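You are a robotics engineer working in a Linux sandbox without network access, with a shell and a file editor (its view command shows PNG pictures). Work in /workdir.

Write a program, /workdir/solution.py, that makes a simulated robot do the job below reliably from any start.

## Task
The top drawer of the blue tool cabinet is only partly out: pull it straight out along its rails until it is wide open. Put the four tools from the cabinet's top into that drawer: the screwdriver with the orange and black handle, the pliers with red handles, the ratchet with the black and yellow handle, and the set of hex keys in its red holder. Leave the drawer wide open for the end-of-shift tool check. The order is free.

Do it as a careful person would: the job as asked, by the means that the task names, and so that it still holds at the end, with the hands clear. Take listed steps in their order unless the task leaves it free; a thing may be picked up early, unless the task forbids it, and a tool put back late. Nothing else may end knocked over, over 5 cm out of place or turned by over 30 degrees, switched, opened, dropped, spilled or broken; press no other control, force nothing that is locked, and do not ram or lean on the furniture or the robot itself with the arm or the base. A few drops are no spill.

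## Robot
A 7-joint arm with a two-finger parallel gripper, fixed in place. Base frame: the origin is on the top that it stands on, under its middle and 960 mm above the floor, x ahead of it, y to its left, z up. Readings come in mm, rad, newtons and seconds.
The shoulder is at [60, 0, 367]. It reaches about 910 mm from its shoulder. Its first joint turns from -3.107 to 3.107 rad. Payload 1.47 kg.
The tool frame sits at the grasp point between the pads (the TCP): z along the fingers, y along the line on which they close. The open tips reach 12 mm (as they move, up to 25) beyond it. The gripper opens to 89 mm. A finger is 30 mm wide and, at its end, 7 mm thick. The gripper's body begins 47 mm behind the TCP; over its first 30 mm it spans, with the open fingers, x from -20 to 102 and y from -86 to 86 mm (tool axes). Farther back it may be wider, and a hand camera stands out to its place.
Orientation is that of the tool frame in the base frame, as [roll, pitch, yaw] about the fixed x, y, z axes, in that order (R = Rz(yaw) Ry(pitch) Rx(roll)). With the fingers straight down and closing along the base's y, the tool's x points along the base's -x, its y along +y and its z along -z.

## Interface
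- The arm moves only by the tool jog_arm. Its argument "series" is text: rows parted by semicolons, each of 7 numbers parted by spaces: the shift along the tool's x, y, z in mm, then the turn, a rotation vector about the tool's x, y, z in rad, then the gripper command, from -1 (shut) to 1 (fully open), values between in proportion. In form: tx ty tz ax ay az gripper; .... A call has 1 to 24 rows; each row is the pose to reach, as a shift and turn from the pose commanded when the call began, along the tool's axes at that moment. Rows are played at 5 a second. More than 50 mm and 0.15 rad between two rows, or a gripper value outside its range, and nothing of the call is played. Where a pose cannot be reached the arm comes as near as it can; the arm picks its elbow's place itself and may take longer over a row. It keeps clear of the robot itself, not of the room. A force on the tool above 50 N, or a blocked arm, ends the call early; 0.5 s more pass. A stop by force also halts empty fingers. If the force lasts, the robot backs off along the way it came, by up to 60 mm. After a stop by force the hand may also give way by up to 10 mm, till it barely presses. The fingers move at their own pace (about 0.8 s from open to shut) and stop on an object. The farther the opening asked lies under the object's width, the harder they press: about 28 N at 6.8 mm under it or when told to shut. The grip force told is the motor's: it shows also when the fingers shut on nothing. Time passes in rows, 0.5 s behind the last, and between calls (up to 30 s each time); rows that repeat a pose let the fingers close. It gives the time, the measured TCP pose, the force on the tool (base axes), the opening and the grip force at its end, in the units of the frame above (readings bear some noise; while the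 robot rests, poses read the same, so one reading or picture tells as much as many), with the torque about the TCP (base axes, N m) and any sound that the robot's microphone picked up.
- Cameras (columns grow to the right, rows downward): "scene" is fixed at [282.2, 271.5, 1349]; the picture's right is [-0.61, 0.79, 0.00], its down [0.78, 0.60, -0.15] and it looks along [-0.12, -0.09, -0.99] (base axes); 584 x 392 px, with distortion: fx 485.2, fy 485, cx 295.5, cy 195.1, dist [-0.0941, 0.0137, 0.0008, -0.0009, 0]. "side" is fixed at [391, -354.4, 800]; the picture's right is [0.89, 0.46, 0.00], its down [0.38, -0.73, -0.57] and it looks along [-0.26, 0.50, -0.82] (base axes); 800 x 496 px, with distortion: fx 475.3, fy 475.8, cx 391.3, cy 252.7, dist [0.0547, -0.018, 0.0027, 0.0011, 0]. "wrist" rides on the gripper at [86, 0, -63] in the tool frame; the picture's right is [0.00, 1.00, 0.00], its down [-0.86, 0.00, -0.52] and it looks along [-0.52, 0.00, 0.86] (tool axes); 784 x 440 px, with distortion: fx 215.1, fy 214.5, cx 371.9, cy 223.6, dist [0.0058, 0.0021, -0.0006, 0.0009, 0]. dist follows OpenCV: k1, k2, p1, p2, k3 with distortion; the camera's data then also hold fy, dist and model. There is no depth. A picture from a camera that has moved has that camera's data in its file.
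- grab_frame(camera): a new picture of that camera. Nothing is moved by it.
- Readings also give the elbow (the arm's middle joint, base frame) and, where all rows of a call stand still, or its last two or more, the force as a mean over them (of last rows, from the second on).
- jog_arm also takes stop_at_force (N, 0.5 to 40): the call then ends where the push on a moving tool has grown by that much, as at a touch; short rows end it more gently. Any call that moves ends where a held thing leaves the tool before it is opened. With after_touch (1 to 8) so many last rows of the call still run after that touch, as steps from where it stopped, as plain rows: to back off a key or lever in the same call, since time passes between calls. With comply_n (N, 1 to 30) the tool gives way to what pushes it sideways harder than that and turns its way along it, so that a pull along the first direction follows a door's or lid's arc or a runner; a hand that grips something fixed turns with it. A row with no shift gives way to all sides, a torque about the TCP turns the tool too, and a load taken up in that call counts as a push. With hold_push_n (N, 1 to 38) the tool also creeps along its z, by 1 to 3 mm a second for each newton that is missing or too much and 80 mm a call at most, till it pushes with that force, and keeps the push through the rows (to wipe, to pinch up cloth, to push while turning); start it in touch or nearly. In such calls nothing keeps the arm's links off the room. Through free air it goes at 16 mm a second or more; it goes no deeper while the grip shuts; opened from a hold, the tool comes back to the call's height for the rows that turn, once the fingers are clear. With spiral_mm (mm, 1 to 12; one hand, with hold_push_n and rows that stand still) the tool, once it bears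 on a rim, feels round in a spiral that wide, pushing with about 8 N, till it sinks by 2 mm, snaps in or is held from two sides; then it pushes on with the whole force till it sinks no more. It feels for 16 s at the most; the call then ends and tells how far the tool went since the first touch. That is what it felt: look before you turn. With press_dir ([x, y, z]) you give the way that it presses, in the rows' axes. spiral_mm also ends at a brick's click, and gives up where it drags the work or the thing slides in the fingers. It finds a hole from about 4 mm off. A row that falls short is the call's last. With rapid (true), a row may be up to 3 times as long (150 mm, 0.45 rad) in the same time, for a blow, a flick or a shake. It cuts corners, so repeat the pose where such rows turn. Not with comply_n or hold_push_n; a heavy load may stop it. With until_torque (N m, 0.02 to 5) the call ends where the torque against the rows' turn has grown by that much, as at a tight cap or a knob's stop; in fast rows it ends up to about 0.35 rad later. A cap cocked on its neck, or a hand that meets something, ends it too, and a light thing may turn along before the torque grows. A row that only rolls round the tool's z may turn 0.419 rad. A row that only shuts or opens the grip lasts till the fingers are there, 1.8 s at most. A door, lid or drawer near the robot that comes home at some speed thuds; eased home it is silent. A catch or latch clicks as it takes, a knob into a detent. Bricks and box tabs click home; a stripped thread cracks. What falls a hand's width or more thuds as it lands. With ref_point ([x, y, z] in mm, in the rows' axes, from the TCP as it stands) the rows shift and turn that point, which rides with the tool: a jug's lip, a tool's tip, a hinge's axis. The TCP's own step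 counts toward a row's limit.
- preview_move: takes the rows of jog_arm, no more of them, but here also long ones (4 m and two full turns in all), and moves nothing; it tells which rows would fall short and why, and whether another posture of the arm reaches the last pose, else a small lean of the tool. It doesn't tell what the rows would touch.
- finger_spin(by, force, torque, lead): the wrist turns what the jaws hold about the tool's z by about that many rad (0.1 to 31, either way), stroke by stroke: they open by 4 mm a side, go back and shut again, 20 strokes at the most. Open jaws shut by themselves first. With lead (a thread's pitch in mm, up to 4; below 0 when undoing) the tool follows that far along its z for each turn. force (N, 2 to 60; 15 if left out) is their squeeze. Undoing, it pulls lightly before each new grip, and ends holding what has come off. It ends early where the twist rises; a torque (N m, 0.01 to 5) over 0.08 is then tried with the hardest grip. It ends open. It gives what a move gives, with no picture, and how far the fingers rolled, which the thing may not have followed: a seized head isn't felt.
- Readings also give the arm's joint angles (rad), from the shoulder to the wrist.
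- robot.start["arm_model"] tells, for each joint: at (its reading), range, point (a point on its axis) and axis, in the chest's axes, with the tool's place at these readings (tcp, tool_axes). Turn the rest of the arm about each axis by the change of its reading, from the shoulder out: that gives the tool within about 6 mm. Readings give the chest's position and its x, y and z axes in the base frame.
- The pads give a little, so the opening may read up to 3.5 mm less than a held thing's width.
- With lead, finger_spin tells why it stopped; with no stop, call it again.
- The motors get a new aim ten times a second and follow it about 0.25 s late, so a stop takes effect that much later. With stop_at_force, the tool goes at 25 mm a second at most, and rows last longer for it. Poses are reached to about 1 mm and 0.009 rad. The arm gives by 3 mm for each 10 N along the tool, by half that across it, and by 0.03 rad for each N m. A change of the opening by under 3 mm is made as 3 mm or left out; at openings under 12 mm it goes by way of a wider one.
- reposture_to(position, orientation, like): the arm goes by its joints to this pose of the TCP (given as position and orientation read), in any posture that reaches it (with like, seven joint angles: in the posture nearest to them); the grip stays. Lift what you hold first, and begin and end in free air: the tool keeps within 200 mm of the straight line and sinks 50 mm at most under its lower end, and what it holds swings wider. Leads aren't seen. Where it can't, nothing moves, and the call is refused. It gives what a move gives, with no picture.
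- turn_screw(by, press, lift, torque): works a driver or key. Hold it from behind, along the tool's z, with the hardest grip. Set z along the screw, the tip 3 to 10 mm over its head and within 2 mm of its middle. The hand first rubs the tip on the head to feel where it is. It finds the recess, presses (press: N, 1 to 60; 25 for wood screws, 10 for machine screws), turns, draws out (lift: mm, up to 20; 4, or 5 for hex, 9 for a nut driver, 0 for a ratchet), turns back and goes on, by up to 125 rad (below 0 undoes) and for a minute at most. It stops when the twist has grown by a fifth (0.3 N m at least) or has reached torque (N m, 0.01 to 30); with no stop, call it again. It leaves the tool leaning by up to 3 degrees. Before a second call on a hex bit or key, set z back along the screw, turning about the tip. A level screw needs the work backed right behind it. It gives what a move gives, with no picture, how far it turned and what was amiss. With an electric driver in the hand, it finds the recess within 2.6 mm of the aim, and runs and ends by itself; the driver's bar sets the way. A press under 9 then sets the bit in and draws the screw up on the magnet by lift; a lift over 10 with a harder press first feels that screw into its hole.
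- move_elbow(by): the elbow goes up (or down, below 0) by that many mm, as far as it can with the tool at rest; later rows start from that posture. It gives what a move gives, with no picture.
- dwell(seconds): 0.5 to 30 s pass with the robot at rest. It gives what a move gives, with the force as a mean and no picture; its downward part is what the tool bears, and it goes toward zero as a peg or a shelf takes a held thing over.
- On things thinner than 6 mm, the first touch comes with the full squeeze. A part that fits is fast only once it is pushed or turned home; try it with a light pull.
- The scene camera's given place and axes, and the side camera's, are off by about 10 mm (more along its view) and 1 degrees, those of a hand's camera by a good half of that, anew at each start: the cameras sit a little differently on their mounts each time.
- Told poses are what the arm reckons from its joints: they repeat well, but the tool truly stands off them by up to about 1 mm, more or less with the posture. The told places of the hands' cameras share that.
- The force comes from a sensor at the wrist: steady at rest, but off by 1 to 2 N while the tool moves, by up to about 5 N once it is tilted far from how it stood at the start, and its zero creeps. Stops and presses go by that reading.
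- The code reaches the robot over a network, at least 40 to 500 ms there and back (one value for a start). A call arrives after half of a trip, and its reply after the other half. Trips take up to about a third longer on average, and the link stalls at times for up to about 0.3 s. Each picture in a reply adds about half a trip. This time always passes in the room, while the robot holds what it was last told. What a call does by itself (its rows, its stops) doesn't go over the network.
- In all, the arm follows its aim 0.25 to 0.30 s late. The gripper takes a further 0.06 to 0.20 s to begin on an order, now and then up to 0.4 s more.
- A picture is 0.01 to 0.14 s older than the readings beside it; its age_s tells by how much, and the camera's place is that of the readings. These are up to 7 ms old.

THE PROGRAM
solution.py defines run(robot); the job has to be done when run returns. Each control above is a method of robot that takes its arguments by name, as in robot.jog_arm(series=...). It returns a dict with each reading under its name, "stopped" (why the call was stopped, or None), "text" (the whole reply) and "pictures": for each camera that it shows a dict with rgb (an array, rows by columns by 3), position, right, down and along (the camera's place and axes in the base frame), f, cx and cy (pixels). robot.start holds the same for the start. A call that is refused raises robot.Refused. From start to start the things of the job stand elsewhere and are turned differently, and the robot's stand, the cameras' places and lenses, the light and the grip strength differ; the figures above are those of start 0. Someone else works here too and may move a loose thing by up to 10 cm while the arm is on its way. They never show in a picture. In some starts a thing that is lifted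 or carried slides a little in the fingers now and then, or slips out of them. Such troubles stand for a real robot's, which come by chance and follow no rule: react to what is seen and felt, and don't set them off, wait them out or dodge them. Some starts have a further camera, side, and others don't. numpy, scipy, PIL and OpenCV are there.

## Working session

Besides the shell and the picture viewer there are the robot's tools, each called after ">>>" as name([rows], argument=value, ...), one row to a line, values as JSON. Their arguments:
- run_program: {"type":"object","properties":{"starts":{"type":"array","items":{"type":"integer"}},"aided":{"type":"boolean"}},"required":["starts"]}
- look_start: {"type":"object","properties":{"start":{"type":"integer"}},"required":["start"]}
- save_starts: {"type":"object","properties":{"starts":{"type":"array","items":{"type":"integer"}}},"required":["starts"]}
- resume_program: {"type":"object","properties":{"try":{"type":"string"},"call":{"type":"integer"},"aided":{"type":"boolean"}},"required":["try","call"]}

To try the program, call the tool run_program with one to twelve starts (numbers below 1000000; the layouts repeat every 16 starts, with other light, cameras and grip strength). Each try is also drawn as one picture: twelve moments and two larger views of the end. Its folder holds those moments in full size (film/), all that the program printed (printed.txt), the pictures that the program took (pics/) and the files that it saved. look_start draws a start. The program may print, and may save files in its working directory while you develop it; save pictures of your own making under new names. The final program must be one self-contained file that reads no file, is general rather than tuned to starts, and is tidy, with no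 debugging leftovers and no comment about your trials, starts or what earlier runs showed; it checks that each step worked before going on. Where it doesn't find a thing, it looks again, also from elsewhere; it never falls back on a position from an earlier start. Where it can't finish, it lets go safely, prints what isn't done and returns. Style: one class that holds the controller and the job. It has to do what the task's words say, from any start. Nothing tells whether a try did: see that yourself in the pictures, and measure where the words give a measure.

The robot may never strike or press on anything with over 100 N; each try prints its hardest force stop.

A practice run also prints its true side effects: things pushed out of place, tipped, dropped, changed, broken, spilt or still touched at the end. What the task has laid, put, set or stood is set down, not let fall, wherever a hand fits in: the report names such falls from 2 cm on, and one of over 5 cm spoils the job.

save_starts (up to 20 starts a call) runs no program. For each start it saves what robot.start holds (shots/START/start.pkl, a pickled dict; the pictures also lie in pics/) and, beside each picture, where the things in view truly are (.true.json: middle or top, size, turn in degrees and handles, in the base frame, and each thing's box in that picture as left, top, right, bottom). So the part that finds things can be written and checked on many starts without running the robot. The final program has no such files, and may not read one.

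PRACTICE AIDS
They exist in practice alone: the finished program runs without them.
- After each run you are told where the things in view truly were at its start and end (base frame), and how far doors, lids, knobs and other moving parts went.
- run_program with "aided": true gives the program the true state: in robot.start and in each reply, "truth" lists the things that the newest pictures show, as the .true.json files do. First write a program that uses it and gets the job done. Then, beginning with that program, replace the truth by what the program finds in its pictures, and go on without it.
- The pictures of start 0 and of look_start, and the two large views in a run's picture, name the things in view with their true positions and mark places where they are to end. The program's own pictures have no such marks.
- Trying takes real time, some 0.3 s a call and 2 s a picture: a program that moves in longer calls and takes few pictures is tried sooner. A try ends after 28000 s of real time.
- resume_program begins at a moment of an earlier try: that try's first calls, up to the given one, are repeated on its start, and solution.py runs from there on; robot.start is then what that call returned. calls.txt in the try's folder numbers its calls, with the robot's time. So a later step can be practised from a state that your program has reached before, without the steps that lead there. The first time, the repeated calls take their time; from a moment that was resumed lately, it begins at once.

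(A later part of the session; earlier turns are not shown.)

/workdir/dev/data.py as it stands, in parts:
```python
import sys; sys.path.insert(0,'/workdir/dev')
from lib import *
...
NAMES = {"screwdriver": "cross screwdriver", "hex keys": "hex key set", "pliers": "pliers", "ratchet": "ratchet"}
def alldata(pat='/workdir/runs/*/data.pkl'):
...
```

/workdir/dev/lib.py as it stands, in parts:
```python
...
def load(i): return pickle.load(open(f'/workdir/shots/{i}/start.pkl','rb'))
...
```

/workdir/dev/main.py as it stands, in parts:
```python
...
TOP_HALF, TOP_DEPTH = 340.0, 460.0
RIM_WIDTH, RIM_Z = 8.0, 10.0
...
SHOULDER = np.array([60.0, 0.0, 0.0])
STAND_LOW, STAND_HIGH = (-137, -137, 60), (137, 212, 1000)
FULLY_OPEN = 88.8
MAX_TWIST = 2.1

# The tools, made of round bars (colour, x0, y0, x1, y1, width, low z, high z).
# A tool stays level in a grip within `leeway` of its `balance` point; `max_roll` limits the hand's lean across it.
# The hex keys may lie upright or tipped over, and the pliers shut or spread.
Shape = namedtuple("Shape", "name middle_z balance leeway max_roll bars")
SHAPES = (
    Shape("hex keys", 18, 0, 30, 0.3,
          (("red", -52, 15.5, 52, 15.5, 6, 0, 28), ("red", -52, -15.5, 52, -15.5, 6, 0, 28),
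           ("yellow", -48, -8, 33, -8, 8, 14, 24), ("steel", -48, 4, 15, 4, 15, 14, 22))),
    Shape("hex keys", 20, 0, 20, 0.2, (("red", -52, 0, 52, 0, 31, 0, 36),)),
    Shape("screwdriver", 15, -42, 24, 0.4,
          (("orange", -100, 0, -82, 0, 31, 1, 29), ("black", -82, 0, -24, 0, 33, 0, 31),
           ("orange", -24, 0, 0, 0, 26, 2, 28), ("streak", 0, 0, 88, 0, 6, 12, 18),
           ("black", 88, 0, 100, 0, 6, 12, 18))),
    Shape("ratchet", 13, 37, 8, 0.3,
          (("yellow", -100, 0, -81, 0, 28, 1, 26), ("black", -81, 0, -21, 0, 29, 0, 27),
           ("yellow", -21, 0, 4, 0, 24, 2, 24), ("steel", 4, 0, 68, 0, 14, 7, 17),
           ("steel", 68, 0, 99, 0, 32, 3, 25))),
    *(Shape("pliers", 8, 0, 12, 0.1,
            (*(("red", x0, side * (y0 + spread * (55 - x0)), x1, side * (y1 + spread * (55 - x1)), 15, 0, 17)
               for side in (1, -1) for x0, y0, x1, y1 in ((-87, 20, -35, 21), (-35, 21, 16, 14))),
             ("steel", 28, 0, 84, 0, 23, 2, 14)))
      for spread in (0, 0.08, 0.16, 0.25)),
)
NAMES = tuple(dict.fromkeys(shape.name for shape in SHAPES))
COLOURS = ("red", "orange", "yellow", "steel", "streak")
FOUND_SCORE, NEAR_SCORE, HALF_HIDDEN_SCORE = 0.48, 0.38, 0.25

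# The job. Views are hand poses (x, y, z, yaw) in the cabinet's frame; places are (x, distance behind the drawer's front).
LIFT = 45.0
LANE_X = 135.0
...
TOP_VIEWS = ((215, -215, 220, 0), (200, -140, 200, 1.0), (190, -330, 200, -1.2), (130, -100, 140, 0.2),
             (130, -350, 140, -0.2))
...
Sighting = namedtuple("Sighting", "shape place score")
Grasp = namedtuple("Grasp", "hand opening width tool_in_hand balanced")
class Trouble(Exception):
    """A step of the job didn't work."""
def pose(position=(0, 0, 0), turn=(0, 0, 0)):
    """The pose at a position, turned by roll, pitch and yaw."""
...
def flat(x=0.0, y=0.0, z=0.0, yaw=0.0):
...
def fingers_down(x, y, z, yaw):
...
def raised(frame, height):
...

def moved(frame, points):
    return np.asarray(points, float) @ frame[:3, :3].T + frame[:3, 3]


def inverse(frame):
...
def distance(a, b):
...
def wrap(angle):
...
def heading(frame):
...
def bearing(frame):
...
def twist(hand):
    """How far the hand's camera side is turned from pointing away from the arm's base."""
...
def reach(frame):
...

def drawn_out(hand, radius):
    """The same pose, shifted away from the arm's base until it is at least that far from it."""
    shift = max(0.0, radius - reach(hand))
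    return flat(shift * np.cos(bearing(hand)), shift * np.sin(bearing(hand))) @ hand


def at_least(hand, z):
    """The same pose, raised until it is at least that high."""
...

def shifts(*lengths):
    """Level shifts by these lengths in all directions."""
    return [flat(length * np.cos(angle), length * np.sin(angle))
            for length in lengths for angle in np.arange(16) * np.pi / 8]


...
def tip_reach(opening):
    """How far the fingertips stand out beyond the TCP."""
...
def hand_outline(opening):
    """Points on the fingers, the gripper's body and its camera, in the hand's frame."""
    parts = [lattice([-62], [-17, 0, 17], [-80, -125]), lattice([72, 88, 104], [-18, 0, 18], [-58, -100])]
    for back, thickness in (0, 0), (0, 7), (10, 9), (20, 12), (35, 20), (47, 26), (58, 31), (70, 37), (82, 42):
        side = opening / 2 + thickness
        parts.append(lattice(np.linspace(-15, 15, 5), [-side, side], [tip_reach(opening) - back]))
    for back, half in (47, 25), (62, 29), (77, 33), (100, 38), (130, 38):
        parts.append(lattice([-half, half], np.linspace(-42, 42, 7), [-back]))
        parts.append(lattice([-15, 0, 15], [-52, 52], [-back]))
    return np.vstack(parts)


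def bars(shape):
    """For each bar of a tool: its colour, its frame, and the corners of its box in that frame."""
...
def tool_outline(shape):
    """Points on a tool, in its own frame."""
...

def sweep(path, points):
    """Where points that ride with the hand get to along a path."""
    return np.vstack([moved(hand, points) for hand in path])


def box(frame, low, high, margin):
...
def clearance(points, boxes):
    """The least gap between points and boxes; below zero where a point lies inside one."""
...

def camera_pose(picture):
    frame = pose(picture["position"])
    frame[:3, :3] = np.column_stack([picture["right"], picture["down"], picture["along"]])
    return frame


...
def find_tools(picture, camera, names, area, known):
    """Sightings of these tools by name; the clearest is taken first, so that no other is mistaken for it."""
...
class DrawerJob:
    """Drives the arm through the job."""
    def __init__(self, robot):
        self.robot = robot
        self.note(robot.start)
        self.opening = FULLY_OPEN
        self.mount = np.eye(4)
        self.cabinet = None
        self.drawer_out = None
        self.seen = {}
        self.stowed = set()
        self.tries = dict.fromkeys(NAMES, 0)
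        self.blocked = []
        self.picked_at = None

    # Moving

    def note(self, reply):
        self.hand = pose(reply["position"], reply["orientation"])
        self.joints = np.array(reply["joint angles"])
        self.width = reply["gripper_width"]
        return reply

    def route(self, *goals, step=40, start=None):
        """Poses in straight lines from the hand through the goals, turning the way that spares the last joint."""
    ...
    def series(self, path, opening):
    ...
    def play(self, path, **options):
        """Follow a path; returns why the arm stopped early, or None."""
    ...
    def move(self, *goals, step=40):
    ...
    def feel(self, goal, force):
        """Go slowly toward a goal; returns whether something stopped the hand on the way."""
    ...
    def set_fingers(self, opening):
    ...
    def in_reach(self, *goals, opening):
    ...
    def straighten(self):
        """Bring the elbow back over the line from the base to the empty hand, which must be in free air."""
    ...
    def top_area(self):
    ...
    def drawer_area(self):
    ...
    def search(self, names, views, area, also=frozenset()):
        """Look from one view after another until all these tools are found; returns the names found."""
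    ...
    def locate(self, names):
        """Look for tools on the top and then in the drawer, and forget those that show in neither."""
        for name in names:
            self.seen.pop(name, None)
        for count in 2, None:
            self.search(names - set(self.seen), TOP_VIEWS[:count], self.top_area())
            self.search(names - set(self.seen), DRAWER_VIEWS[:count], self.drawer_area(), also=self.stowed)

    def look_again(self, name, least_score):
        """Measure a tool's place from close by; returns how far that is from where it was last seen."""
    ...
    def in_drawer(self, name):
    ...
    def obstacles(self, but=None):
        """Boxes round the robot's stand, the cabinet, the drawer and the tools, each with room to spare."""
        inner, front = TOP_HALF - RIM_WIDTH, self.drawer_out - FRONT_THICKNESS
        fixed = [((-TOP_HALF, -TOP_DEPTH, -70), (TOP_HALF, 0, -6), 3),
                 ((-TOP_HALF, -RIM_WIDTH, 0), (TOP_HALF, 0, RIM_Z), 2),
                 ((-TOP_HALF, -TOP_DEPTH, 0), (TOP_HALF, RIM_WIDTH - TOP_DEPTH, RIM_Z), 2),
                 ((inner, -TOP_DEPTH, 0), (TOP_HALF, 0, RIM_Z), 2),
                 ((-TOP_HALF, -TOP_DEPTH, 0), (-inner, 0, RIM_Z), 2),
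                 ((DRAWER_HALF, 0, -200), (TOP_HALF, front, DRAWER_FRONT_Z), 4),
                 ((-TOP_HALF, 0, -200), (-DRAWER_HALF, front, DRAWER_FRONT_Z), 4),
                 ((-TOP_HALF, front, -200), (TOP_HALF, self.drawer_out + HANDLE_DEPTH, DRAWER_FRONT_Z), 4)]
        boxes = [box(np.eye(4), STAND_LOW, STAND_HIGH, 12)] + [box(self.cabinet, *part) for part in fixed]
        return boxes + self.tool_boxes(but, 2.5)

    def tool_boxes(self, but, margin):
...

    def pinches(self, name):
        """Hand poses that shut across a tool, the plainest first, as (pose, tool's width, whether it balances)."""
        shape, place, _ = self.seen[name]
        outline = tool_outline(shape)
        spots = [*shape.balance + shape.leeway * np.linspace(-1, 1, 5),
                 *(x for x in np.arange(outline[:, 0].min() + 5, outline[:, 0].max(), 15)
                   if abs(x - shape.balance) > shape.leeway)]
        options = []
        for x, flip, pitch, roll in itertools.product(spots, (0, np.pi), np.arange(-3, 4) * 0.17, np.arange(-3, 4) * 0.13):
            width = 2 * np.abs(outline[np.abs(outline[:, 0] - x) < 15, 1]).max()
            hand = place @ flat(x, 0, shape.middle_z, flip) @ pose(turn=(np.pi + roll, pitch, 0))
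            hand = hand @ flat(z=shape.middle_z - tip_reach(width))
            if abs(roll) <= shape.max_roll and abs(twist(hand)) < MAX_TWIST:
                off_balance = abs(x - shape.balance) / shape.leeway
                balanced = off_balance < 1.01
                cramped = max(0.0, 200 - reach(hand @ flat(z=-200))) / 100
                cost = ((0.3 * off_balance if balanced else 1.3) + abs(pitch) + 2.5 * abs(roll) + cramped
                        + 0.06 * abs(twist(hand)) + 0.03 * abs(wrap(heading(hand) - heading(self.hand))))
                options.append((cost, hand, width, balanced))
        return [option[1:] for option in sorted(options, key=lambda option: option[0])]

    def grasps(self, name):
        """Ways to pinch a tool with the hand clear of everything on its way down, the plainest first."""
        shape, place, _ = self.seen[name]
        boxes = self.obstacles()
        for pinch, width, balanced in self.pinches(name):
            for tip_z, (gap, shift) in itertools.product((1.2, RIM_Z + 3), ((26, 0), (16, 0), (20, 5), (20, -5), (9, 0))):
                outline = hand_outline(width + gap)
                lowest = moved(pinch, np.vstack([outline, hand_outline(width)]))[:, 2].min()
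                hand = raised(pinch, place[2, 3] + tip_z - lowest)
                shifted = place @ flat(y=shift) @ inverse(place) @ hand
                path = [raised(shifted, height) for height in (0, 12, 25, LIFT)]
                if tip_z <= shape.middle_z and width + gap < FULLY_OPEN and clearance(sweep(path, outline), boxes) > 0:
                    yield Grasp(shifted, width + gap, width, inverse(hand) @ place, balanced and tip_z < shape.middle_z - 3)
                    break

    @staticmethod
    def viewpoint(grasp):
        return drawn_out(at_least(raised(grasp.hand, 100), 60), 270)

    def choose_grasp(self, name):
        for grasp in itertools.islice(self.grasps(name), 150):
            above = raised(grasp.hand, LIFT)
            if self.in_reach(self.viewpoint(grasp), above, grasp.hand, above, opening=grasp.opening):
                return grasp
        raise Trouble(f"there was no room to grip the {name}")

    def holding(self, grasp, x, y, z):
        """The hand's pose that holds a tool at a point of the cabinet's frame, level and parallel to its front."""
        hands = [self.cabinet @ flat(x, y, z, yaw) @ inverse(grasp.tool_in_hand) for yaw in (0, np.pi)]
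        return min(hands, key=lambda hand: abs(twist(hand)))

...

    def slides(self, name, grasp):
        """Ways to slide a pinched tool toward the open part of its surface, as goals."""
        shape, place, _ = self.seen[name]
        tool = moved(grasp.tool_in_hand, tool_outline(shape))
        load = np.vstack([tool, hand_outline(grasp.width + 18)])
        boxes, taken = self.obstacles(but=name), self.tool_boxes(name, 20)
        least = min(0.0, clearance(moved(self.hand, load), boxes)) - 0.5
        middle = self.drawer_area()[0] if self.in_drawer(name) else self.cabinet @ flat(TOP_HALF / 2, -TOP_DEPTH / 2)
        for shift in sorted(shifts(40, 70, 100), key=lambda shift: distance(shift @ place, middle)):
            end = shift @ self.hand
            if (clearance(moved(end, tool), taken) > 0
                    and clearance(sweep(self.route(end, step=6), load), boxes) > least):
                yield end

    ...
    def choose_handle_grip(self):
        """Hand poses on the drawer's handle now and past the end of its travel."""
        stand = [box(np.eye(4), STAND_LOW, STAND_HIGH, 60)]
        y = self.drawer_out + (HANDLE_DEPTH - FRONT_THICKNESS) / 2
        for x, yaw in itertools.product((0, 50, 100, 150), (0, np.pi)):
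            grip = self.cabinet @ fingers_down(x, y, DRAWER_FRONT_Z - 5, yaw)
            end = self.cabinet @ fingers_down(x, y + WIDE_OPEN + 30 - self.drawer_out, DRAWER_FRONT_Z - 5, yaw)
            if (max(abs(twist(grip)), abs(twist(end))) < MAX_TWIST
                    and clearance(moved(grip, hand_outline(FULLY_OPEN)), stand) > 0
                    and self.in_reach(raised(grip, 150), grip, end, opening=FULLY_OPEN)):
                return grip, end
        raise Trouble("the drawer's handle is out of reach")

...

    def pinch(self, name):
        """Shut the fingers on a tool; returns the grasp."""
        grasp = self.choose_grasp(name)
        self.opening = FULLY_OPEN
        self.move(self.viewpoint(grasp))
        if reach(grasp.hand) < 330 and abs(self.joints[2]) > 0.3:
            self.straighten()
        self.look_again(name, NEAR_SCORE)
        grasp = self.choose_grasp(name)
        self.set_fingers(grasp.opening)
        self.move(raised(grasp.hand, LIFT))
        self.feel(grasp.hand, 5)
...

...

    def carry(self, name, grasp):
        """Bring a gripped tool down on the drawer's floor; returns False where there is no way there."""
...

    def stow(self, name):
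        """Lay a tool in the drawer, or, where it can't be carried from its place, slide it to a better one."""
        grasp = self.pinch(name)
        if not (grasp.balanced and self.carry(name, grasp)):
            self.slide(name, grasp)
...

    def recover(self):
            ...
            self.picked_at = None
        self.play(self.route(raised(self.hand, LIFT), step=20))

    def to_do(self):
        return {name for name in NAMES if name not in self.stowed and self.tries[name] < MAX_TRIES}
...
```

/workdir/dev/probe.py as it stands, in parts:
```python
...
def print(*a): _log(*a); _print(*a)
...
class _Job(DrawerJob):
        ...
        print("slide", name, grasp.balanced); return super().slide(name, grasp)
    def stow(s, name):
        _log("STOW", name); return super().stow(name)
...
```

View /workdir/runs/026_start4/film.png

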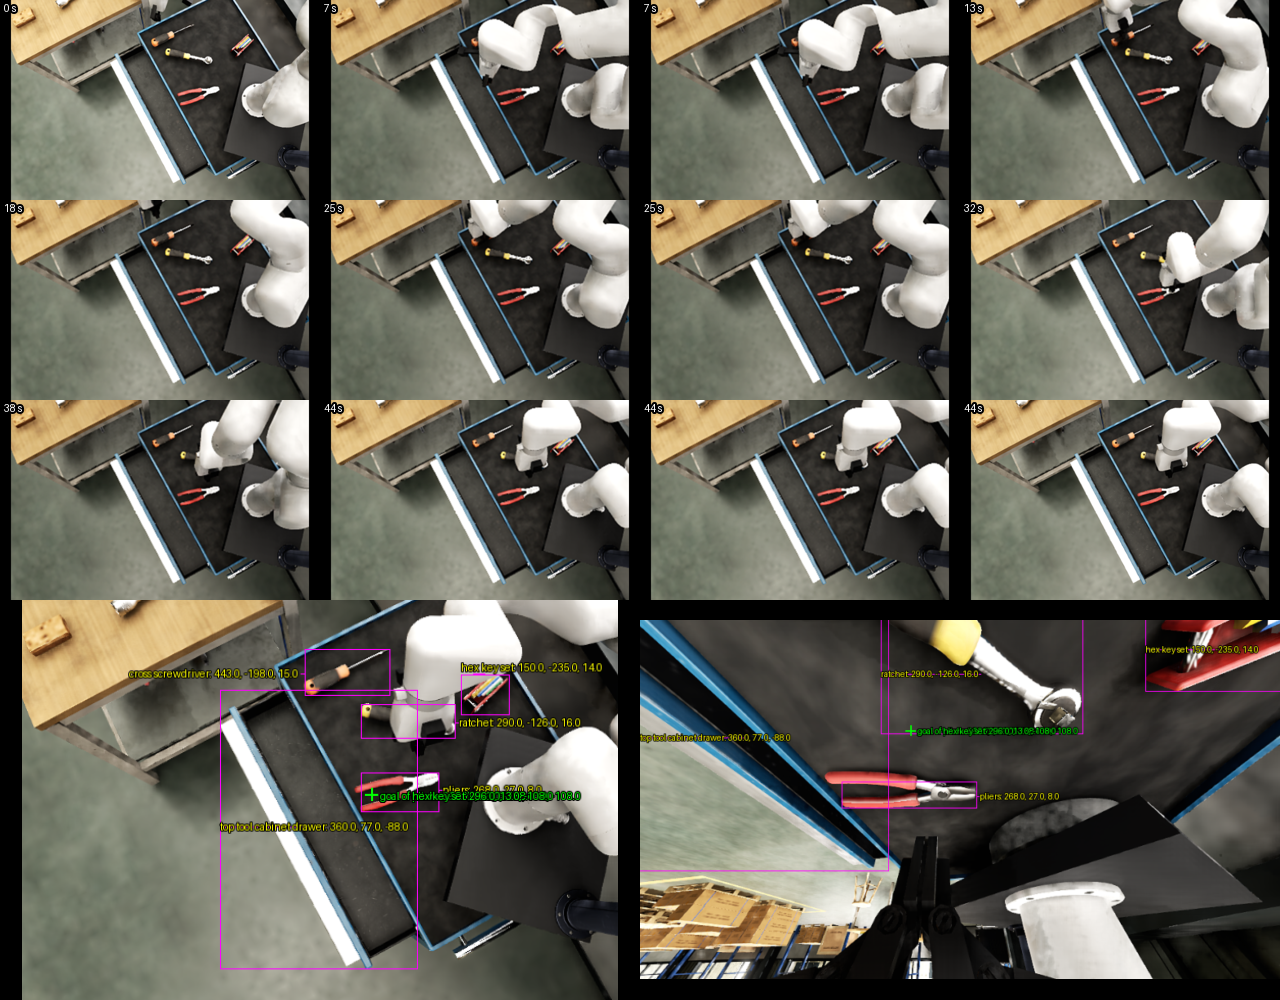

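```bash
cd /workdir && cat > /tmp/t.py <<'E'

def run(robot):
    np.set_printoptions(suppress=True, linewidth=200)
    job = DrawerJob(robot)
    job.move(fingers_down(400, 0, 200, 0)); job.straighten()
    def tr(name):
        t = [t for t in robot.grab_frame(camera="wrist")["truth"] if t["name"] == name]
        return t[0] if t else None
    for name, x, y, top, push in (("cross screwdriver", -50, 0, 31, 5), ("pliers", 50, 8, 14, 5), ("pliers", -10, -10, 16, 5), ("ratchet", 36, 0, 17, 5), ("ratchet", -40, 0, 27, 5), ("hex key set", 0, 0, 28, 5)):
      for sign in 1, -1:
        job.move(at_least(job.hand, 130), fingers_down(400, 0, 200, 0))
        t = tr(name)
        place = flat(t["centre"][0], t["centre"][1], 0, np.radians(t["yaw"]))
        yaw = min((heading(place) + s * np.pi / 2 for s in (1, -1)), key=lambda a: abs(wrap(a - bearing(place))))
        spot = flat(*moved(place, (x, y, top)), yaw)
        hand = spot @ pose(turn=(0, 0.3 if sign > 0 else 0, 0)) @ fingers_down(0, 0, 24.5, 0)
        if reach(hand @ flat(z=-300)) < 250: continue
        job.opening = 0
        job.move(drawn_out(at_least(hand, 130), 270), raised(hand, 25))
        touched = job.feel(raised(hand, -12), 5)
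        dz = job.hand[2, 3] - hand[2, 3]
        shift = flat(sign * 50 * np.cos(yaw), sign * 50 * np.sin(yaw))
        r2 = job.note(robot.jog_arm(series=job.series([job.hand] * 3 + job.route(shift @ job.hand, step=6), 0), hold_push_n=push, press_dir=list(-job.hand[2, :3])))
        dz2 = job.hand[2, 3] - hand[2, 3]
        job.move(raised(job.hand, 100))
        t2 = tr(name) or t
        D = inverse(spot) @ flat(*t2["centre"]) ; D0 = inverse(spot) @ flat(*t["centre"])
        print(name, x, sign, touched, f"dz {dz:.1f} {dz2:.1f}", r2["contact_force"], r2["stopped"], "moved", (D - D0)[:2, 3].round(), t2["yaw"] - t["yaw"], t2["tilt"])
E
cat dev/main.py /tmp/t.py > solution.py
```

```text
(no output)
```

>>> run_program(starts=[3], aided=true)

```text
start 3: the program ran to its end; ended at 136 s after 77 calls; force stops 0; side effects: none; picture: runs/027_start3/film.png
truly, at the start (base frame, mm): top tool cabinet drawer middle [200.0, 209.0, -88.0], slid to 130.0 (shut 0.0, open 375.0); cross screwdriver middle [484.0, 53.0, 15.0], turned -97.0 degrees; pliers middle [382.0, 106.0, 8.0], turned -96.0 degrees; ratchet middle [282.0, 33.0, 16.0], turned -90.0 degrees; hex key set middle [448.0, -94.0, 14.0], turned 10.0 degrees
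truly, at the end (base frame, mm): top tool cabinet drawer middle [200.0, 209.0, -88.0], slid to 130.0 (shut 0.0, open 375.0); cross screwdriver middle [465.0, 55.0, 15.0], turned -99.0 degrees; pliers middle [409.0, 88.0, 8.0], turned -91.0 degrees; ratchet middle [282.0, 33.0, 16.0], turned -90.0 degrees; hex key set middle [450.0, -80.0, 14.0], turned 8.0 degrees
truly, parts that move: top tool cabinet drawer slides from 0 (shut) to 375 (open) mm: 130 at the start, 130 to 130 on the way, 130 at the end
cross screwdriver -50 1 True dz -1.6 -11.6 [-0.4, -0.3, -0.2] None moved [0. 0.] 1.0 0
cross screwdriver -50 -1 True dz -2.3 -2.0 [-0.1, -0.5, 0.1] None moved [-19.   0.] -1.0 65
pliers 50 1 True dz -0.3 -10.1 [-4.6, 0.5, 7.7] None moved [0. 0.] 1.0 1
pliers 50 -1 True dz -3.5 -5.7 [-0.3, -0.4, -0.1] None moved [ 0. -3.] -14.0 1
pliers -10 1 True dz -0.3 -4.6 [-1.5, 0.2, 2.5] None moved [30. -5.] 18.0 1
pliers -10 -1 True dz -1.9 -10.6 [0.0, -0.1, 0.3] None moved [0. 0.] 0.0 1
ratchet 36 1 True dz -0.9 -11.5 [-0.4, -0.4, 0.3] None moved [0. 0.] 0.0 0
ratchet -40 1 True dz -4.3 -15.7 [-1.2, -0.3, 0.3] None moved [0. 0.] 0.0 0
hex key set 0 1 True dz 3.7 1.8 [0.4, -0.4, 0.3] None moved [35.  2.] -2.0 0
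hex key set 0 -1 True dz -0.7 -0.5 [0.2, -2.0, 4.6] None moved [-48.   1.] 0.0 0
```

```bash
cd /workdir/dev && cat > /tmp/mv.py <<'E'
import sys; sys.path.insert(0,'/workdir/dev')
from data import *
for f in sorted(glob.glob('/workdir/runs/0[012][0-9]*/data.pkl')):
    D=pickle.load(open(f,'rb')); last={}
    for d in D:
        for k,n in NAMES.items():
            t=d['truth'].get(n)
            if not t: continue
            if k in last:
                a=last[k]; dd=np.subtract(t['centre'],a['centre'])
                if np.hypot(*dd[:2])>20 and t['centre'][2]>0 and a['centre'][2]>0:
                    print(f.split('/')[-2],d['n'],k,a['centre'][:2],'->',t['centre'][:2],round(np.hypot(*dd[:2])),'turn',round((t['yaw']-a['yaw']+180)%360-180),'yaw',t['yaw'])
            last[k]=t
E
python /tmp/mv.py
```

```text
011_start5 69 ratchet [400.0, -70.0] -> [285.0, 158.0] 255 turn 19 yaw 19.0
011_start5 102 ratchet [285.0, 158.0] -> [311.0, 105.0] 59 turn 48 yaw 67.0
011_start6 65 ratchet [395.0, -137.0] -> [407.0, -52.0] 86 turn 27 yaw -141.0
011_start7 50 ratchet [362.0, -196.0] -> [384.0, -97.0] 101 turn -19 yaw 30.0
011_start7 102 ratchet [384.0, -97.0] -> [360.0, -54.0] 49 turn -22 yaw 8.0
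011_start7 116 ratchet [360.0, -54.0] -> [346.0, -18.0] 39 turn -14 yaw -6.0
011_start7 130 ratchet [346.0, -18.0] -> [336.0, 17.0] 36 turn -14 yaw -20.0
011_start7 144 ratchet [336.0, 17.0] -> [331.0, 51.0] 34 turn -14 yaw -34.0
011_start7 160 ratchet [331.0, 51.0] -> [318.0, 69.0] 22 turn -4 yaw -38.0
011_start8 27 screwdriver [450.0, 100.0] -> [440.0, 15.0] 86 turn 0 yaw 90.0
013_start10 104 pliers [213.0, 114.0] -> [281.0, 44.0] 98 turn 0 yaw -34.0
013_start2 28 screwdriver [460.0, -176.0] -> [386.0, -150.0] 78 turn 8 yaw 53.0
013_start2 68 ratchet [265.0, -233.0] -> [299.0, -219.0] 37 turn 8 yaw 127.0
013_start7 88 hex keys [133.0, -229.0] -> [210.0, -261.0] 83 turn -1 yaw -129.0
013_start9 71 pliers [25.0, -267.0] -> [117.0, -228.0] 100 turn 0 yaw -152.0
014_start11 54 screwdriver [424.0, -212.0] -> [458.0, -129.0] 90 turn -11 yaw 34.0
014_start11 145 ratchet [205.0, -207.0] -> [270.0, -235.0] 71 turn -1 yaw -31.0
014_start12 102 hex keys [462.0, -146.0] -> [391.0, -75.0] 100 turn 0 yaw 86.0
014_start12 124 hex keys [391.0, -75.0] -> [365.0, -11.0] 69 turn -1 yaw 85.0
014_start13 30 screwdriver [471.0, 100.0] -> [454.0, 20.0] 82 turn 1 yaw 97.0
014_start14 76 screwdriver [318.0, -318.0] -> [219.0, -319.0] 99 turn 0 yaw 45.0
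014_start14 105 ratchet [41.0, -252.0] -> [133.0, -290.0] 100 turn 0 yaw -146.0
014_start14 168 ratchet [133.0, -290.0] -> [153.0, -311.0] 29 turn 1 yaw -145.0
014_start14 214 ratchet [153.0, -311.0] -> [183.0, -340.0] 42 turn 0 yaw -145.0
014_start14 259 ratchet [183.0, -340.0] -> [220.0, -357.0] 41 turn 0 yaw -145.0
014_start14 281 ratchet [220.0, -357.0] -> [184.0, -343.0] 39 turn 0 yaw -145.0
014_start14 302 ratchet [184.0, -343.0] -> [213.0, -316.0] 40 turn 0 yaw -145.0
014_start15 59 pliers [196.0, -119.0] -> [197.0, -139.0] 20 turn 0 yaw 31.0
021_start11 30 pliers [230.0, 29.0] -> [175.0, 95.0] 86 turn 33 yaw 167.0
021_start11 125 ratchet [200.0, -206.0] -> [293.0, -243.0] 100 turn -1 yaw -30.0
021_start11 211 ratchet [293.0, -243.0] -> [373.0, -108.0] 157 turn -13 yaw -43.0
021_start8 106 hex keys [199.0, -74.0] -> [289.0, -34.0] 98 turn 0 yaw 50.0
022_start5 36 hex keys [331.0, -144.0] -> [322.0, 6.0] 150 turn 10 yaw 180.0
022_start5 52 hex keys [322.0, 6.0] -> [328.0, 54.0] 48 turn 2 yaw -178.0
023_start0 55 pliers [247.0, 97.0] -> [163.0, 83.0] 85 turn 77 yaw -83.0
```

```bash
cd /workdir/dev && cp main.py main_v3.py && python - <<'E'
s=open('main.py').read()
def rep(a,b,n=1):
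    global s
    assert s.count(a)==n,(a,s.count(a))
    s=s.replace(a,b)

# tools
i=s.index('# The tools, made of round bars'); j=s.index('COLOURS = (')
s=s[:i]+'''# The tools, made of round bars (colour, x0, y0, x1, y1, width, low z, high z).
# A tool stays level in a grip within `leeway` of its `balance` point; `max_roll` limits the hand's lean across it.
Shape = namedtuple("Shape", "name middle_z balance leeway max_roll bars")


def pliers(spread):
    """The pliers, with each handle swung out about the joint by that angle."""
    joint, handles = 50, []
    for side in 1, -1:
        bends = joint + (np.array([-87, -35, 16]) - joint + side * np.array([20j, 21j, 14j])) / np.exp(1j * side * spread)
        handles += [("red", a.real, a.imag, b.real, b.imag, 15, 0, 17) for a, b in zip(bends, bends[1:])]
    return Shape("pliers", 8, 0, 12, 0.07, (*handles, ("steel", 28, 0, 84, 0, 23 + 40 * spread, 2, 14)))


HEX_KEYS = Shape("hex keys", 18, 0, 30, 0.3, (
    ("red", -52, 15.5, 52, 15.5, 6, 0, 28), ("red", -52, -15.5, 52, -15.5, 6, 0, 28),
    ("yellow", -48, -8, 33, -8, 8, 14, 24), ("steel", -48, 4, 15, 4, 15, 14, 22)))
TIPPED_HEX_KEYS = Shape("hex keys", 20, 0, 20, 0.2, (("red", -52, 0, 52, 0, 31, 0, 36),))
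SCREWDRIVER = Shape("screwdriver", 15, -42, 24, 0.4, (
    ("orange", -100, 0, -82, 0, 31, 1, 29), ("black", -82, 0, -24, 0, 33, 0, 31), ("orange", -24, 0, 0, 0, 26, 2, 28),
    ("streak", 0, 0, 88, 0, 6, 12, 18), ("black", 88, 0, 100, 0, 6, 12, 18)))
RATCHET = Shape("ratchet", 13, 37, 8, 0.3, (
    ("yellow", -100, 0, -81, 0, 28, 1, 26), ("black", -81, 0, -21, 0, 29, 0, 27), ("yellow", -21, 0, 4, 0, 24, 2, 24),
    ("steel", 4, 0, 68, 0, 14, 7, 17), ("steel", 68, 0, 99, 0, 32, 3, 25)))
SHAPES = (HEX_KEYS, TIPPED_HEX_KEYS, SCREWDRIVER, RATCHET, *map(pliers, (0, 0.085, 0.17, 0.26)))
NAMES = tuple(dict.fromkeys(shape.name for shape in SHAPES))
'''+s[j:]
rep('''STAND_LOW, STAND_HIGH = (-137, -137, 60), (137, 212, 1000)
''','''STAND = (-137, -137, 60), (137, 212, 1000)
STAND_FOOT = (-110, -110, 0), (110, 110, 60)
''')
rep('''MAX_TWIST = 2.1
''','''MAX_TWIST = 2.1
WRIST_BACK, LEAST_WRIST_REACH = 300.0, 208.0
''')
rep('''def moved(frame, points):''','''def backed(hand, length=LIFT):
    """The hand drawn back along its fingers."""
    return hand @ flat(z=-length)


def moved(frame, points):''')
rep('''def drawn_out(hand, radius):''','''def easy(hand):
    """Whether the arm holds a pose without winding up its wrist or swinging its elbow aside."""
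    return abs(twist(hand)) < MAX_TWIST and reach(backed(hand, WRIST_BACK)) > LEAST_WRIST_REACH


def drawn_out(hand, radius):''')
rep('''def shifts(*lengths):''','''def viewpoint(hand):
    """A pose in free air from which the hand camera sees what the fingers are to go down on."""
    return drawn_out(at_least(raised(backed(hand), 100 - LIFT), 60), 270)


def shifts(*lengths):''')
rep('''    @staticmethod
    def viewpoint(grasp):
        return drawn_out(at_least(raised(grasp.hand, 100), 60), 270)

''','')
rep('''def sweep(path, points):''','''def pinch_spots(shape):
    """Where to pinch a tool, across all of it or across a bar at its side, as (frame, width, whether it balances)."""
    outline = tool_outline(shape)
    others = np.arange(outline[:, 0].min() + 5, outline[:, 0].max(), 15)
    for x in *shape.balance + shape.leeway * np.linspace(-1, 1, 5), *others[abs(others - shape.balance) > shape.leeway]:
        yield flat(x), 2 * np.abs(outline[np.abs(outline[:, 0] - x) < 15, 1]).max(), x not in others
    for _, frame, _, high in bars(shape):
        if abs(frame[1, 3]) > high[1]:
            yield frame @ flat(high[0] / 2), 2 * high[1], False


def sweep(path, points):''')
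rep('''def camera_pose(picture):''','''def passes(points, shift, boxes):
    """Whether points can be shifted without getting into boxes, or deeper into them than they are."""
    path = [flat(*share * shift[:3, 3]) for share in np.linspace(0, 1, 20)]
    return clearance(sweep(path, points), boxes) > min(0.0, clearance(points, boxes)) - 0.5


def camera_pose(picture):''')
rep('''        for count in 2, None:
            self.search(names - set(self.seen), TOP_VIEWS[:count], self.top_area())
''','''        first = max(self.tries[name] for name in names) // 2 % 3
        for count in 2, None:
            self.search(names - set(self.seen), (TOP_VIEWS[first:] + TOP_VIEWS[:first])[:count], self.top_area())
''')
rep('''        """Look for tools on the top and then in the drawer, and forget those that show in neither."""
''','''        """Look for tools on the top and then in the drawer, and forget those that show in neither.

        After failed tries the search begins from another view.
        """
''')
rep('''        boxes = [box(np.eye(4), STAND_LOW, STAND_HIGH, 12)] + [box(self.cabinet, *part) for part in fixed]
        return boxes + self.tool_boxes(but, 2.5)
''','''        return [box(np.eye(4), *STAND, 12), box(np.eye(4), *STAND_FOOT, 3),
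                *(box(self.cabinet, *part) for part in fixed), *self.tool_boxes(but, 2.5)]
''')
rep("box(np.eye(4), STAND_LOW, STAND_HIGH, 60)","box(np.eye(4), *STAND, 60)")

i=s.index('    def pinches(self, name):'); j=s.index('    def holding(self')
s=s[:i]+'''    def pinches(self, name):
        """Hand poses that shut on a tool, the plainest first, as (pose, width gripped, whether it balances)."""
        shape, place, _ = self.seen[name]
        rolls = [*shape.max_roll * np.linspace(-1, 1, 7), *(roll for roll in (-0.45, -0.25, 0.25, 0.45)
                                                            if abs(roll) > shape.max_roll)]
        options = []
        for (spot, width, central), flip, pitch, roll in itertools.product(
                pinch_spots(shape), (0, np.pi), np.arange(-4, 5) * 0.17, rolls):
            hand = place @ spot @ flat(0, 0, shape.middle_z, flip) @ pose(turn=(np.pi + roll, pitch, 0))
            hand = backed(hand, tip_reach(width) - shape.middle_z)
            if easy(hand):
                balanced = central and abs(roll) <= shape.max_roll
                cost = ((0.3 * abs(spot[0, 3] - shape.balance) / shape.leeway if balanced else 1.3)
                        + abs(pitch) + 2.5 * abs(roll)
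                        + 0.06 * abs(twist(hand)) + 0.03 * abs(wrap(heading(hand) - heading(self.hand))))
                options.append((cost, hand, width, balanced))
        return [option[1:] for option in sorted(options, key=lambda option: option[0])]

    def grasps(self, name):
        """Ways to pinch a tool with the hand clear of everything on its way down, the plainest first."""
        shape, place, _ = self.seen[name]
        boxes = self.obstacles()
        tip_heights = [z for z in (1.2, RIM_Z + 3) if z <= shape.middle_z]
        for pinch, width, balanced in self.pinches(name):
            for tip_z, (gap, aside) in itertools.product(tip_heights, ((26, 0), (16, 0), (20, 5), (20, -5), (9, 0))):
                outline = hand_outline(width + gap)
                lowest = moved(pinch, np.vstack([outline, hand_outline(width)]))[:, 2].min()
                hand = raised(pinch, place[2, 3] + tip_z - lowest)
                shifted = place @ flat(y=aside) @ inverse(place) @ hand
                path = [backed(shifted, length) for length in (0, 12, 25, LIFT)]
                if width + gap < FULLY_OPEN and clearance(sweep(path, outline), boxes) > 0:
                    firm = balanced and tip_z < shape.middle_z - 3
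                    yield Grasp(shifted, width + gap, width, inverse(hand) @ place, firm)
                    break

    def choose_grasp(self, name):
        """The plainest grasp that the arm reaches, or None."""
        return next((grasp for grasp in itertools.islice(self.grasps(name), 100)
                     if self.in_reach(viewpoint(grasp.hand), backed(grasp.hand), grasp.hand, backed(grasp.hand),
                                      opening=grasp.opening)), None)

'''+s[j:]

i=s.index('    def slides(self, name, grasp):'); j=s.index('    # The job\n')
s=s[:i]+'''    def ways_out(self, name, *lengths):
        """Level shifts by these lengths that bring a tool to a free place without running it into anything."""
        shape, place, _ = self.seen[name]
        tool = moved(place, tool_outline(shape))
        boxes, taken = self.obstacles(but=name), self.tool_boxes(name, 20)
        return [shift for shift in shifts(*lengths)
                if clearance(moved(shift, tool), taken) > 0 and passes(tool, shift, boxes)]

    def slides(self, name, grasp):
        """Ways to slide a pinched tool toward the open part of its surface, as hand poses at the end."""
        place, hand = self.seen[name].place, moved(self.hand, hand_outline(grasp.width + 18))
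        middle = self.drawer_area()[0] if self.in_drawer(name) else self.cabinet @ flat(TOP_HALF / 2, -TOP_DEPTH / 2)
        for shift in sorted(self.ways_out(name, 40, 70, 100), key=lambda shift: distance(shift @ place, middle)):
            if easy(shift @ self.hand) and passes(hand, shift, self.obstacles(but=name)):
                yield shift @ self.hand

    def pushes(self, name):
        """Ways to push a tool with the shut fingertips, the farthest from the arm's base first, as (start, end)."""
        place, fingers = self.seen[name].place, hand_outline(0)
        boxes, others = self.obstacles(), self.obstacles(but=name)
        for shift in sorted(self.ways_out(name, 80, 160), key=lambda shift: -reach(shift @ place)):
            way = shift[:3, 3] / np.linalg.norm(shift[:3, 3])
            for lean, turn in itertools.product((0, 0.25, 0.5, 0.75), (0, -0.5, 0.5, -1, 1)):
                hand = backed(pose(place[:3, 3], (np.pi, lean, bearing(place) + turn)), tip_reach(0))
                hand = raised(hand, place[2, 3] + 3 - moved(hand, fingers)[:, 2].min())
                starts = (flat(*-behind * way) @ hand for behind in range(30, 140, 10))
                start = next((start for start in starts
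                              if clearance(sweep([start, backed(start)], fingers), boxes) > 3), None)
                if (start is not None and easy(start) and easy(shift @ start)
                        and passes(moved(start, fingers), shift, others)):
                    yield start, shift @ start

'''+s[j:]

rep('''    def pinch(self, name):
        """Shut the fingers on a tool; returns the grasp."""
        grasp = self.choose_grasp(name)
        self.opening = FULLY_OPEN
        self.move(self.viewpoint(grasp))
''','''    def pinch(self, name, grasp):
        """Check a planned grasp from close by and shut the fingers on the tool; returns the grasp taken."""
        self.opening = FULLY_OPEN
        self.move(viewpoint(grasp.hand))
''')
rep('''        grasp = self.choose_grasp(name)
        self.set_fingers(grasp.opening)
        self.move(raised(grasp.hand, LIFT))
''','''        grasp = self.choose_grasp(name)
        if grasp is None:
            raise Trouble(f"there was no room to grip the {name}")
        self.set_fingers(grasp.opening)
        self.move(backed(grasp.hand))
''')
rep('''        self.picked_at = None
        self.move(raised(self.hand, LIFT))
''','''        self.picked_at = None
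        self.move(backed(self.hand))
''')
rep('''    def carry(self, name, grasp):''','''    def push(self, name):
        """Push a tool that can't be pinched to where there is more room round it."""
        for start, end in itertools.islice(self.pushes(name), 60):
            if self.in_reach(viewpoint(start), backed(start), start, end, backed(end), opening=0):
                self.move(viewpoint(start))
                self.look_again(name, NEAR_SCORE)
                self.set_fingers(0)
                self.move(backed(start))
                if not self.feel(start, 5):
                    self.feel(end, 12)
                self.move(backed(self.hand))
                return
        raise Trouble(f"there was no room to grip or push the {name}")

    def carry(self, name, grasp):''')
rep('''        """Lay a tool in the drawer, or, where it can't be carried from its place, slide it to a better one."""
        grasp = self.pinch(name)
''','''        """Lay a tool in the drawer, or, where it can't be carried from its place, bring it to a better one."""
        grasp = self.choose_grasp(name)
        if grasp is None:
            self.push(name)
            return
        grasp = self.pinch(name, grasp)
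''')
rep('''        self.play(self.route(raised(self.hand, LIFT), step=20))

    def to_do''','''        self.play(self.route(backed(self.hand), step=20))

    def to_do''')
open('main.py','w').write(s)
E
python - <<'E'
s=open('/workdir/dev/probe.py').read()
s=s.replace('''    def stow(s, name):''','''    def push(s, name):
        print("push", name); return super().push(name)
    def stow(s, name):''')
open('/workdir/dev/probe.py','w').write(s)
E
cat > /tmp/pl.py <<'E'
import sys,time; sys.path.insert(0,'/workdir/dev')
from data import *
D=alldata('/workdir/runs/023_start0/data.pkl')
d=[d for d in D if d['n']==105][0]
class R: start=dict(position=[415,0,220],orientation=[np.pi,0,0],gripper_width=88.8); 
R.start['joint angles']=[0]*7
J=M.DrawerJob(R); J.cabinet=d['cab']; J.drawer_out=374.5
f=M.find_tools(d['picture'],d['camera'],{'pliers'},J.top_area(),[]); J.seen.update(f)
s=f['pliers']; print(M.SHAPES.index(s.shape),s.score,s.place[:2,3],np.degrees(M.heading(s.place)))
np.set_printoptions(suppress=True,precision=2,linewidth=200)
def show(name):
    t=time.time(); G=list(M.itertools.islice(J.grasps(name),100)); print(len(G),time.time()-t)
    for g in G[:4]: print('  ',g.hand[:3,3],M.Rotation.from_matrix(g.hand[:3,:3]@np.diag([1,-1,-1])).as_euler('xyz'),round(g.opening),round(g.width),g.balanced)
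    t=time.time(); P=list(M.itertools.islice(J.pushes(name),60)); print(len(P),time.time()-t)
    for a,b in P[:3]: print('  ',a[:3,3],b[:3,3],M.Rotation.from_matrix(a[:3,:3]@np.diag([1,-1,-1])).as_euler('xyz'))
show('pliers')
for sh in M.HEX_KEYS,M.RATCHET:
  for x,y in (135,0),(150,0),(170,0),(150,100):
    J.seen={sh.name:M.Sighting(sh,M.flat(x,y,0,np.pi/2),1)}; print(sh.name,x,y); show(sh.name)
E
python /tmp/pl.py
```

```text
7 0.6729655265808105 [180.58564385  86.67424915] -96.45084601140262
100 5.41367244720459
   [234.47 132.91  26.37] [0.   0.   1.22] 41 15 False
   [234.09 133.05  26.7 ] [-0.02  0.    1.22] 41 15 False
   [234.84 132.77  26.7 ] [0.02 0.   1.22] 41 15 False
   [233.72 133.19  27.02] [-0.05  0.    1.22] 41 15 False
14 1.9642462730407715
   [185.68 116.44  31.45] [246.91 -31.38  31.45] [-0.    0.75  0.12]
   [184.63 108.25  31.45] [245.86 -39.57  31.45] [-0.    0.75 -0.38]
   [185.68 116.44  31.45] [216.29  42.53  31.45] [-0.    0.75  0.12]
hex keys 135 0
0 8.676462411880493
0 2.876255750656128
hex keys 150 0
0 10.41910195350647
4 2.9261410236358643
   [166.7   70.    31.45] [166.7  -90.    31.45] [-0.    0.75  0.  ]
   [166.7  -70.    31.45] [166.7   10.    31.45] [-0.    0.75  0.  ]
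   [ 164.66 -138.01   31.45] [164.66 -58.01  31.45] [-0.    0.75 -0.5 ]
hex keys 170 0
14 12.99232792854309
   [188.44  -0.    45.43] [0.45 0.   1.57] 32 6 False
   [188.44  -0.    45.43] [-0.45  0.   -1.57] 32 6 False
   [188.44   1.03  47.5 ] [0.45 0.17 1.57] 32 6 False
   [188.44  -1.03  47.5 ] [-0.45  0.17 -1.57] 32 6 False
33 3.216179132461548
   [156.09  73.91  31.45] [217.31 -73.91  31.45] [-0.    0.75  0.  ]
   [181.75  70.    31.69] [181.75 -90.    31.69] [-0.   0.5  0. ]
   [180.31  74.37  31.69] [180.31 -85.63  31.69] [-0.   0.5 -0.5]
hex keys 150 100
0 8.499424934387207
2 2.1249749660491943
   [166.48 177.31  31.45] [166.48  17.31  31.45] [-0.    0.75 -0.16]
   [166.48 177.31  31.45] [166.48  97.31  31.45] [-0.    0.75 -0.16]
ratchet 135 0
0 13.481652736663818
0 2.5239923000335693
ratchet 150 0
0 15.45739483833313
3 2.518409252166748
   [ 166.7  -120.     31.45] [166.7  -40.    31.45] [-0.    0.75  0.  ]
   [ 164.66 -138.01   31.45] [164.66 -58.01  31.45] [-0.    0.75 -0.5 ]
   [166.7  120.    31.45] [166.7   40.    31.45] [-0.    0.75  0.  ]
ratchet 170 0
100 17.812976121902466
   [180.27  45.    33.88] [0.45 0.   1.57] 34 14 False
   [180.27  41.    33.88] [0.45 0.   1.57] 34 14 False
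   [180.27  37.    33.88] [0.45 0.   1.57] 34 14 False
   [180.27  33.    33.88] [0.45 0.   1.57] 34 14 False
25 2.9357566833496094
   [ 181.75 -120.     31.69] [181.75 -40.    31.69] [-0.   0.5  0. ]
   [ 180.31 -125.63   31.69] [180.31 -45.63  31.69] [-0.   0.5 -0.5]
   [ 180.31 -124.37   31.69] [180.31 -44.37  31.69] [-0.   0.5  0.5]
ratchet 150 100
0 14.643373012542725
0 2.1085140705108643
```

```bash
cd /workdir/dev && python - <<'E'
s=open('main.py').read()
def rep(a,b,n=1):
    global s
    assert s.count(a)==n,(a,s.count(a))
    s=s.replace(a,b)
rep("np.arange(-4, 5) * 0.17","np.arange(-4, 5) * 0.15")
rep("(0, 0.25, 0.5, 0.75), (0, -0.5","(0, 0.2, 0.4, 0.6), (0, -0.5")
rep("[-58, -100])]","[-52, -100])]")
open('main.py','w').write(s)
E
cd /workdir; cat dev/main.py dev/probe.py > solution.py; python /tmp/pl.py | grep -v "^  "
```

```text
7 0.6729655265808105 [180.58564385  86.67424915] -96.45084601140262
100 4.730138063430786
12 1.99747896194458
hex keys 135 0
0 6.820906400680542
0 2.5496253967285156
hex keys 150 0
0 7.79309868812561
3 2.5147502422332764
hex keys 170 0
18 9.996609449386597
20 3.018216848373413
hex keys 150 100
0 6.807888746261597
2 2.0702059268951416
ratchet 135 0
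0 10.90599799156189
0 2.34730863571167
ratchet 150 0
0 12.29386043548584
2 1.9669365882873535
ratchet 170 0
100 13.705329418182373
20 2.640658378601074
ratchet 150 100
0 12.237250566482544
0 2.056339979171753
```

>>> resume_program(try="023_start0", call=54, aided=true)

```text
start 0: the program ran to its end; ended at 388 s after 145 calls; force stops 0; side effects: none; picture: runs/028_start0/film.png
truly, at the start (base frame, mm): top tool cabinet drawer middle [200.0, 209.0, -88.0], slid to 130.0 (shut 0.0, open 375.0); cross screwdriver middle [471.0, 94.0, 15.0], turned -112.0 degrees; pliers middle [247.0, 97.0, 8.0], turned -160.0 degrees; ratchet middle [390.0, -120.0, 16.0], turned 129.0 degrees; hex key set middle [259.0, -118.0, 14.0], turned 88.0 degrees
truly, at the end (base frame, mm): top tool cabinet drawer middle [200.0, 454.0, -88.0], slid to 375.0 (shut 0.0, open 375.0); cross screwdriver middle [329.0, 418.0, -93.0], turned -178.0 degrees; top tool cabinet drawer inside top [200.0, 364.0, -108.0], turned -180.0 degrees; pliers middle [112.0, 424.0, -100.0], turned -180.0 degrees; ratchet middle [110.0, 486.0, -92.0], turned -180.0 degrees; hex key set middle [333.0, 490.0, -94.0], turned -179.0 degrees
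truly, parts that move: top tool cabinet drawer slides from 0 (shut) to 375 (open) mm: 130 at the start, 130 to 375 on the way, 375 at the end
CAB [198.4 208.8] 0.54 mount [-0.8  1.8 -1.5] [ 0.25 -0.52 -0.09]
slide pliers False
Looking again: the grip on the pliers had the wrong width.
All four tools lie in the wide open drawer.
cpu 57.1
```

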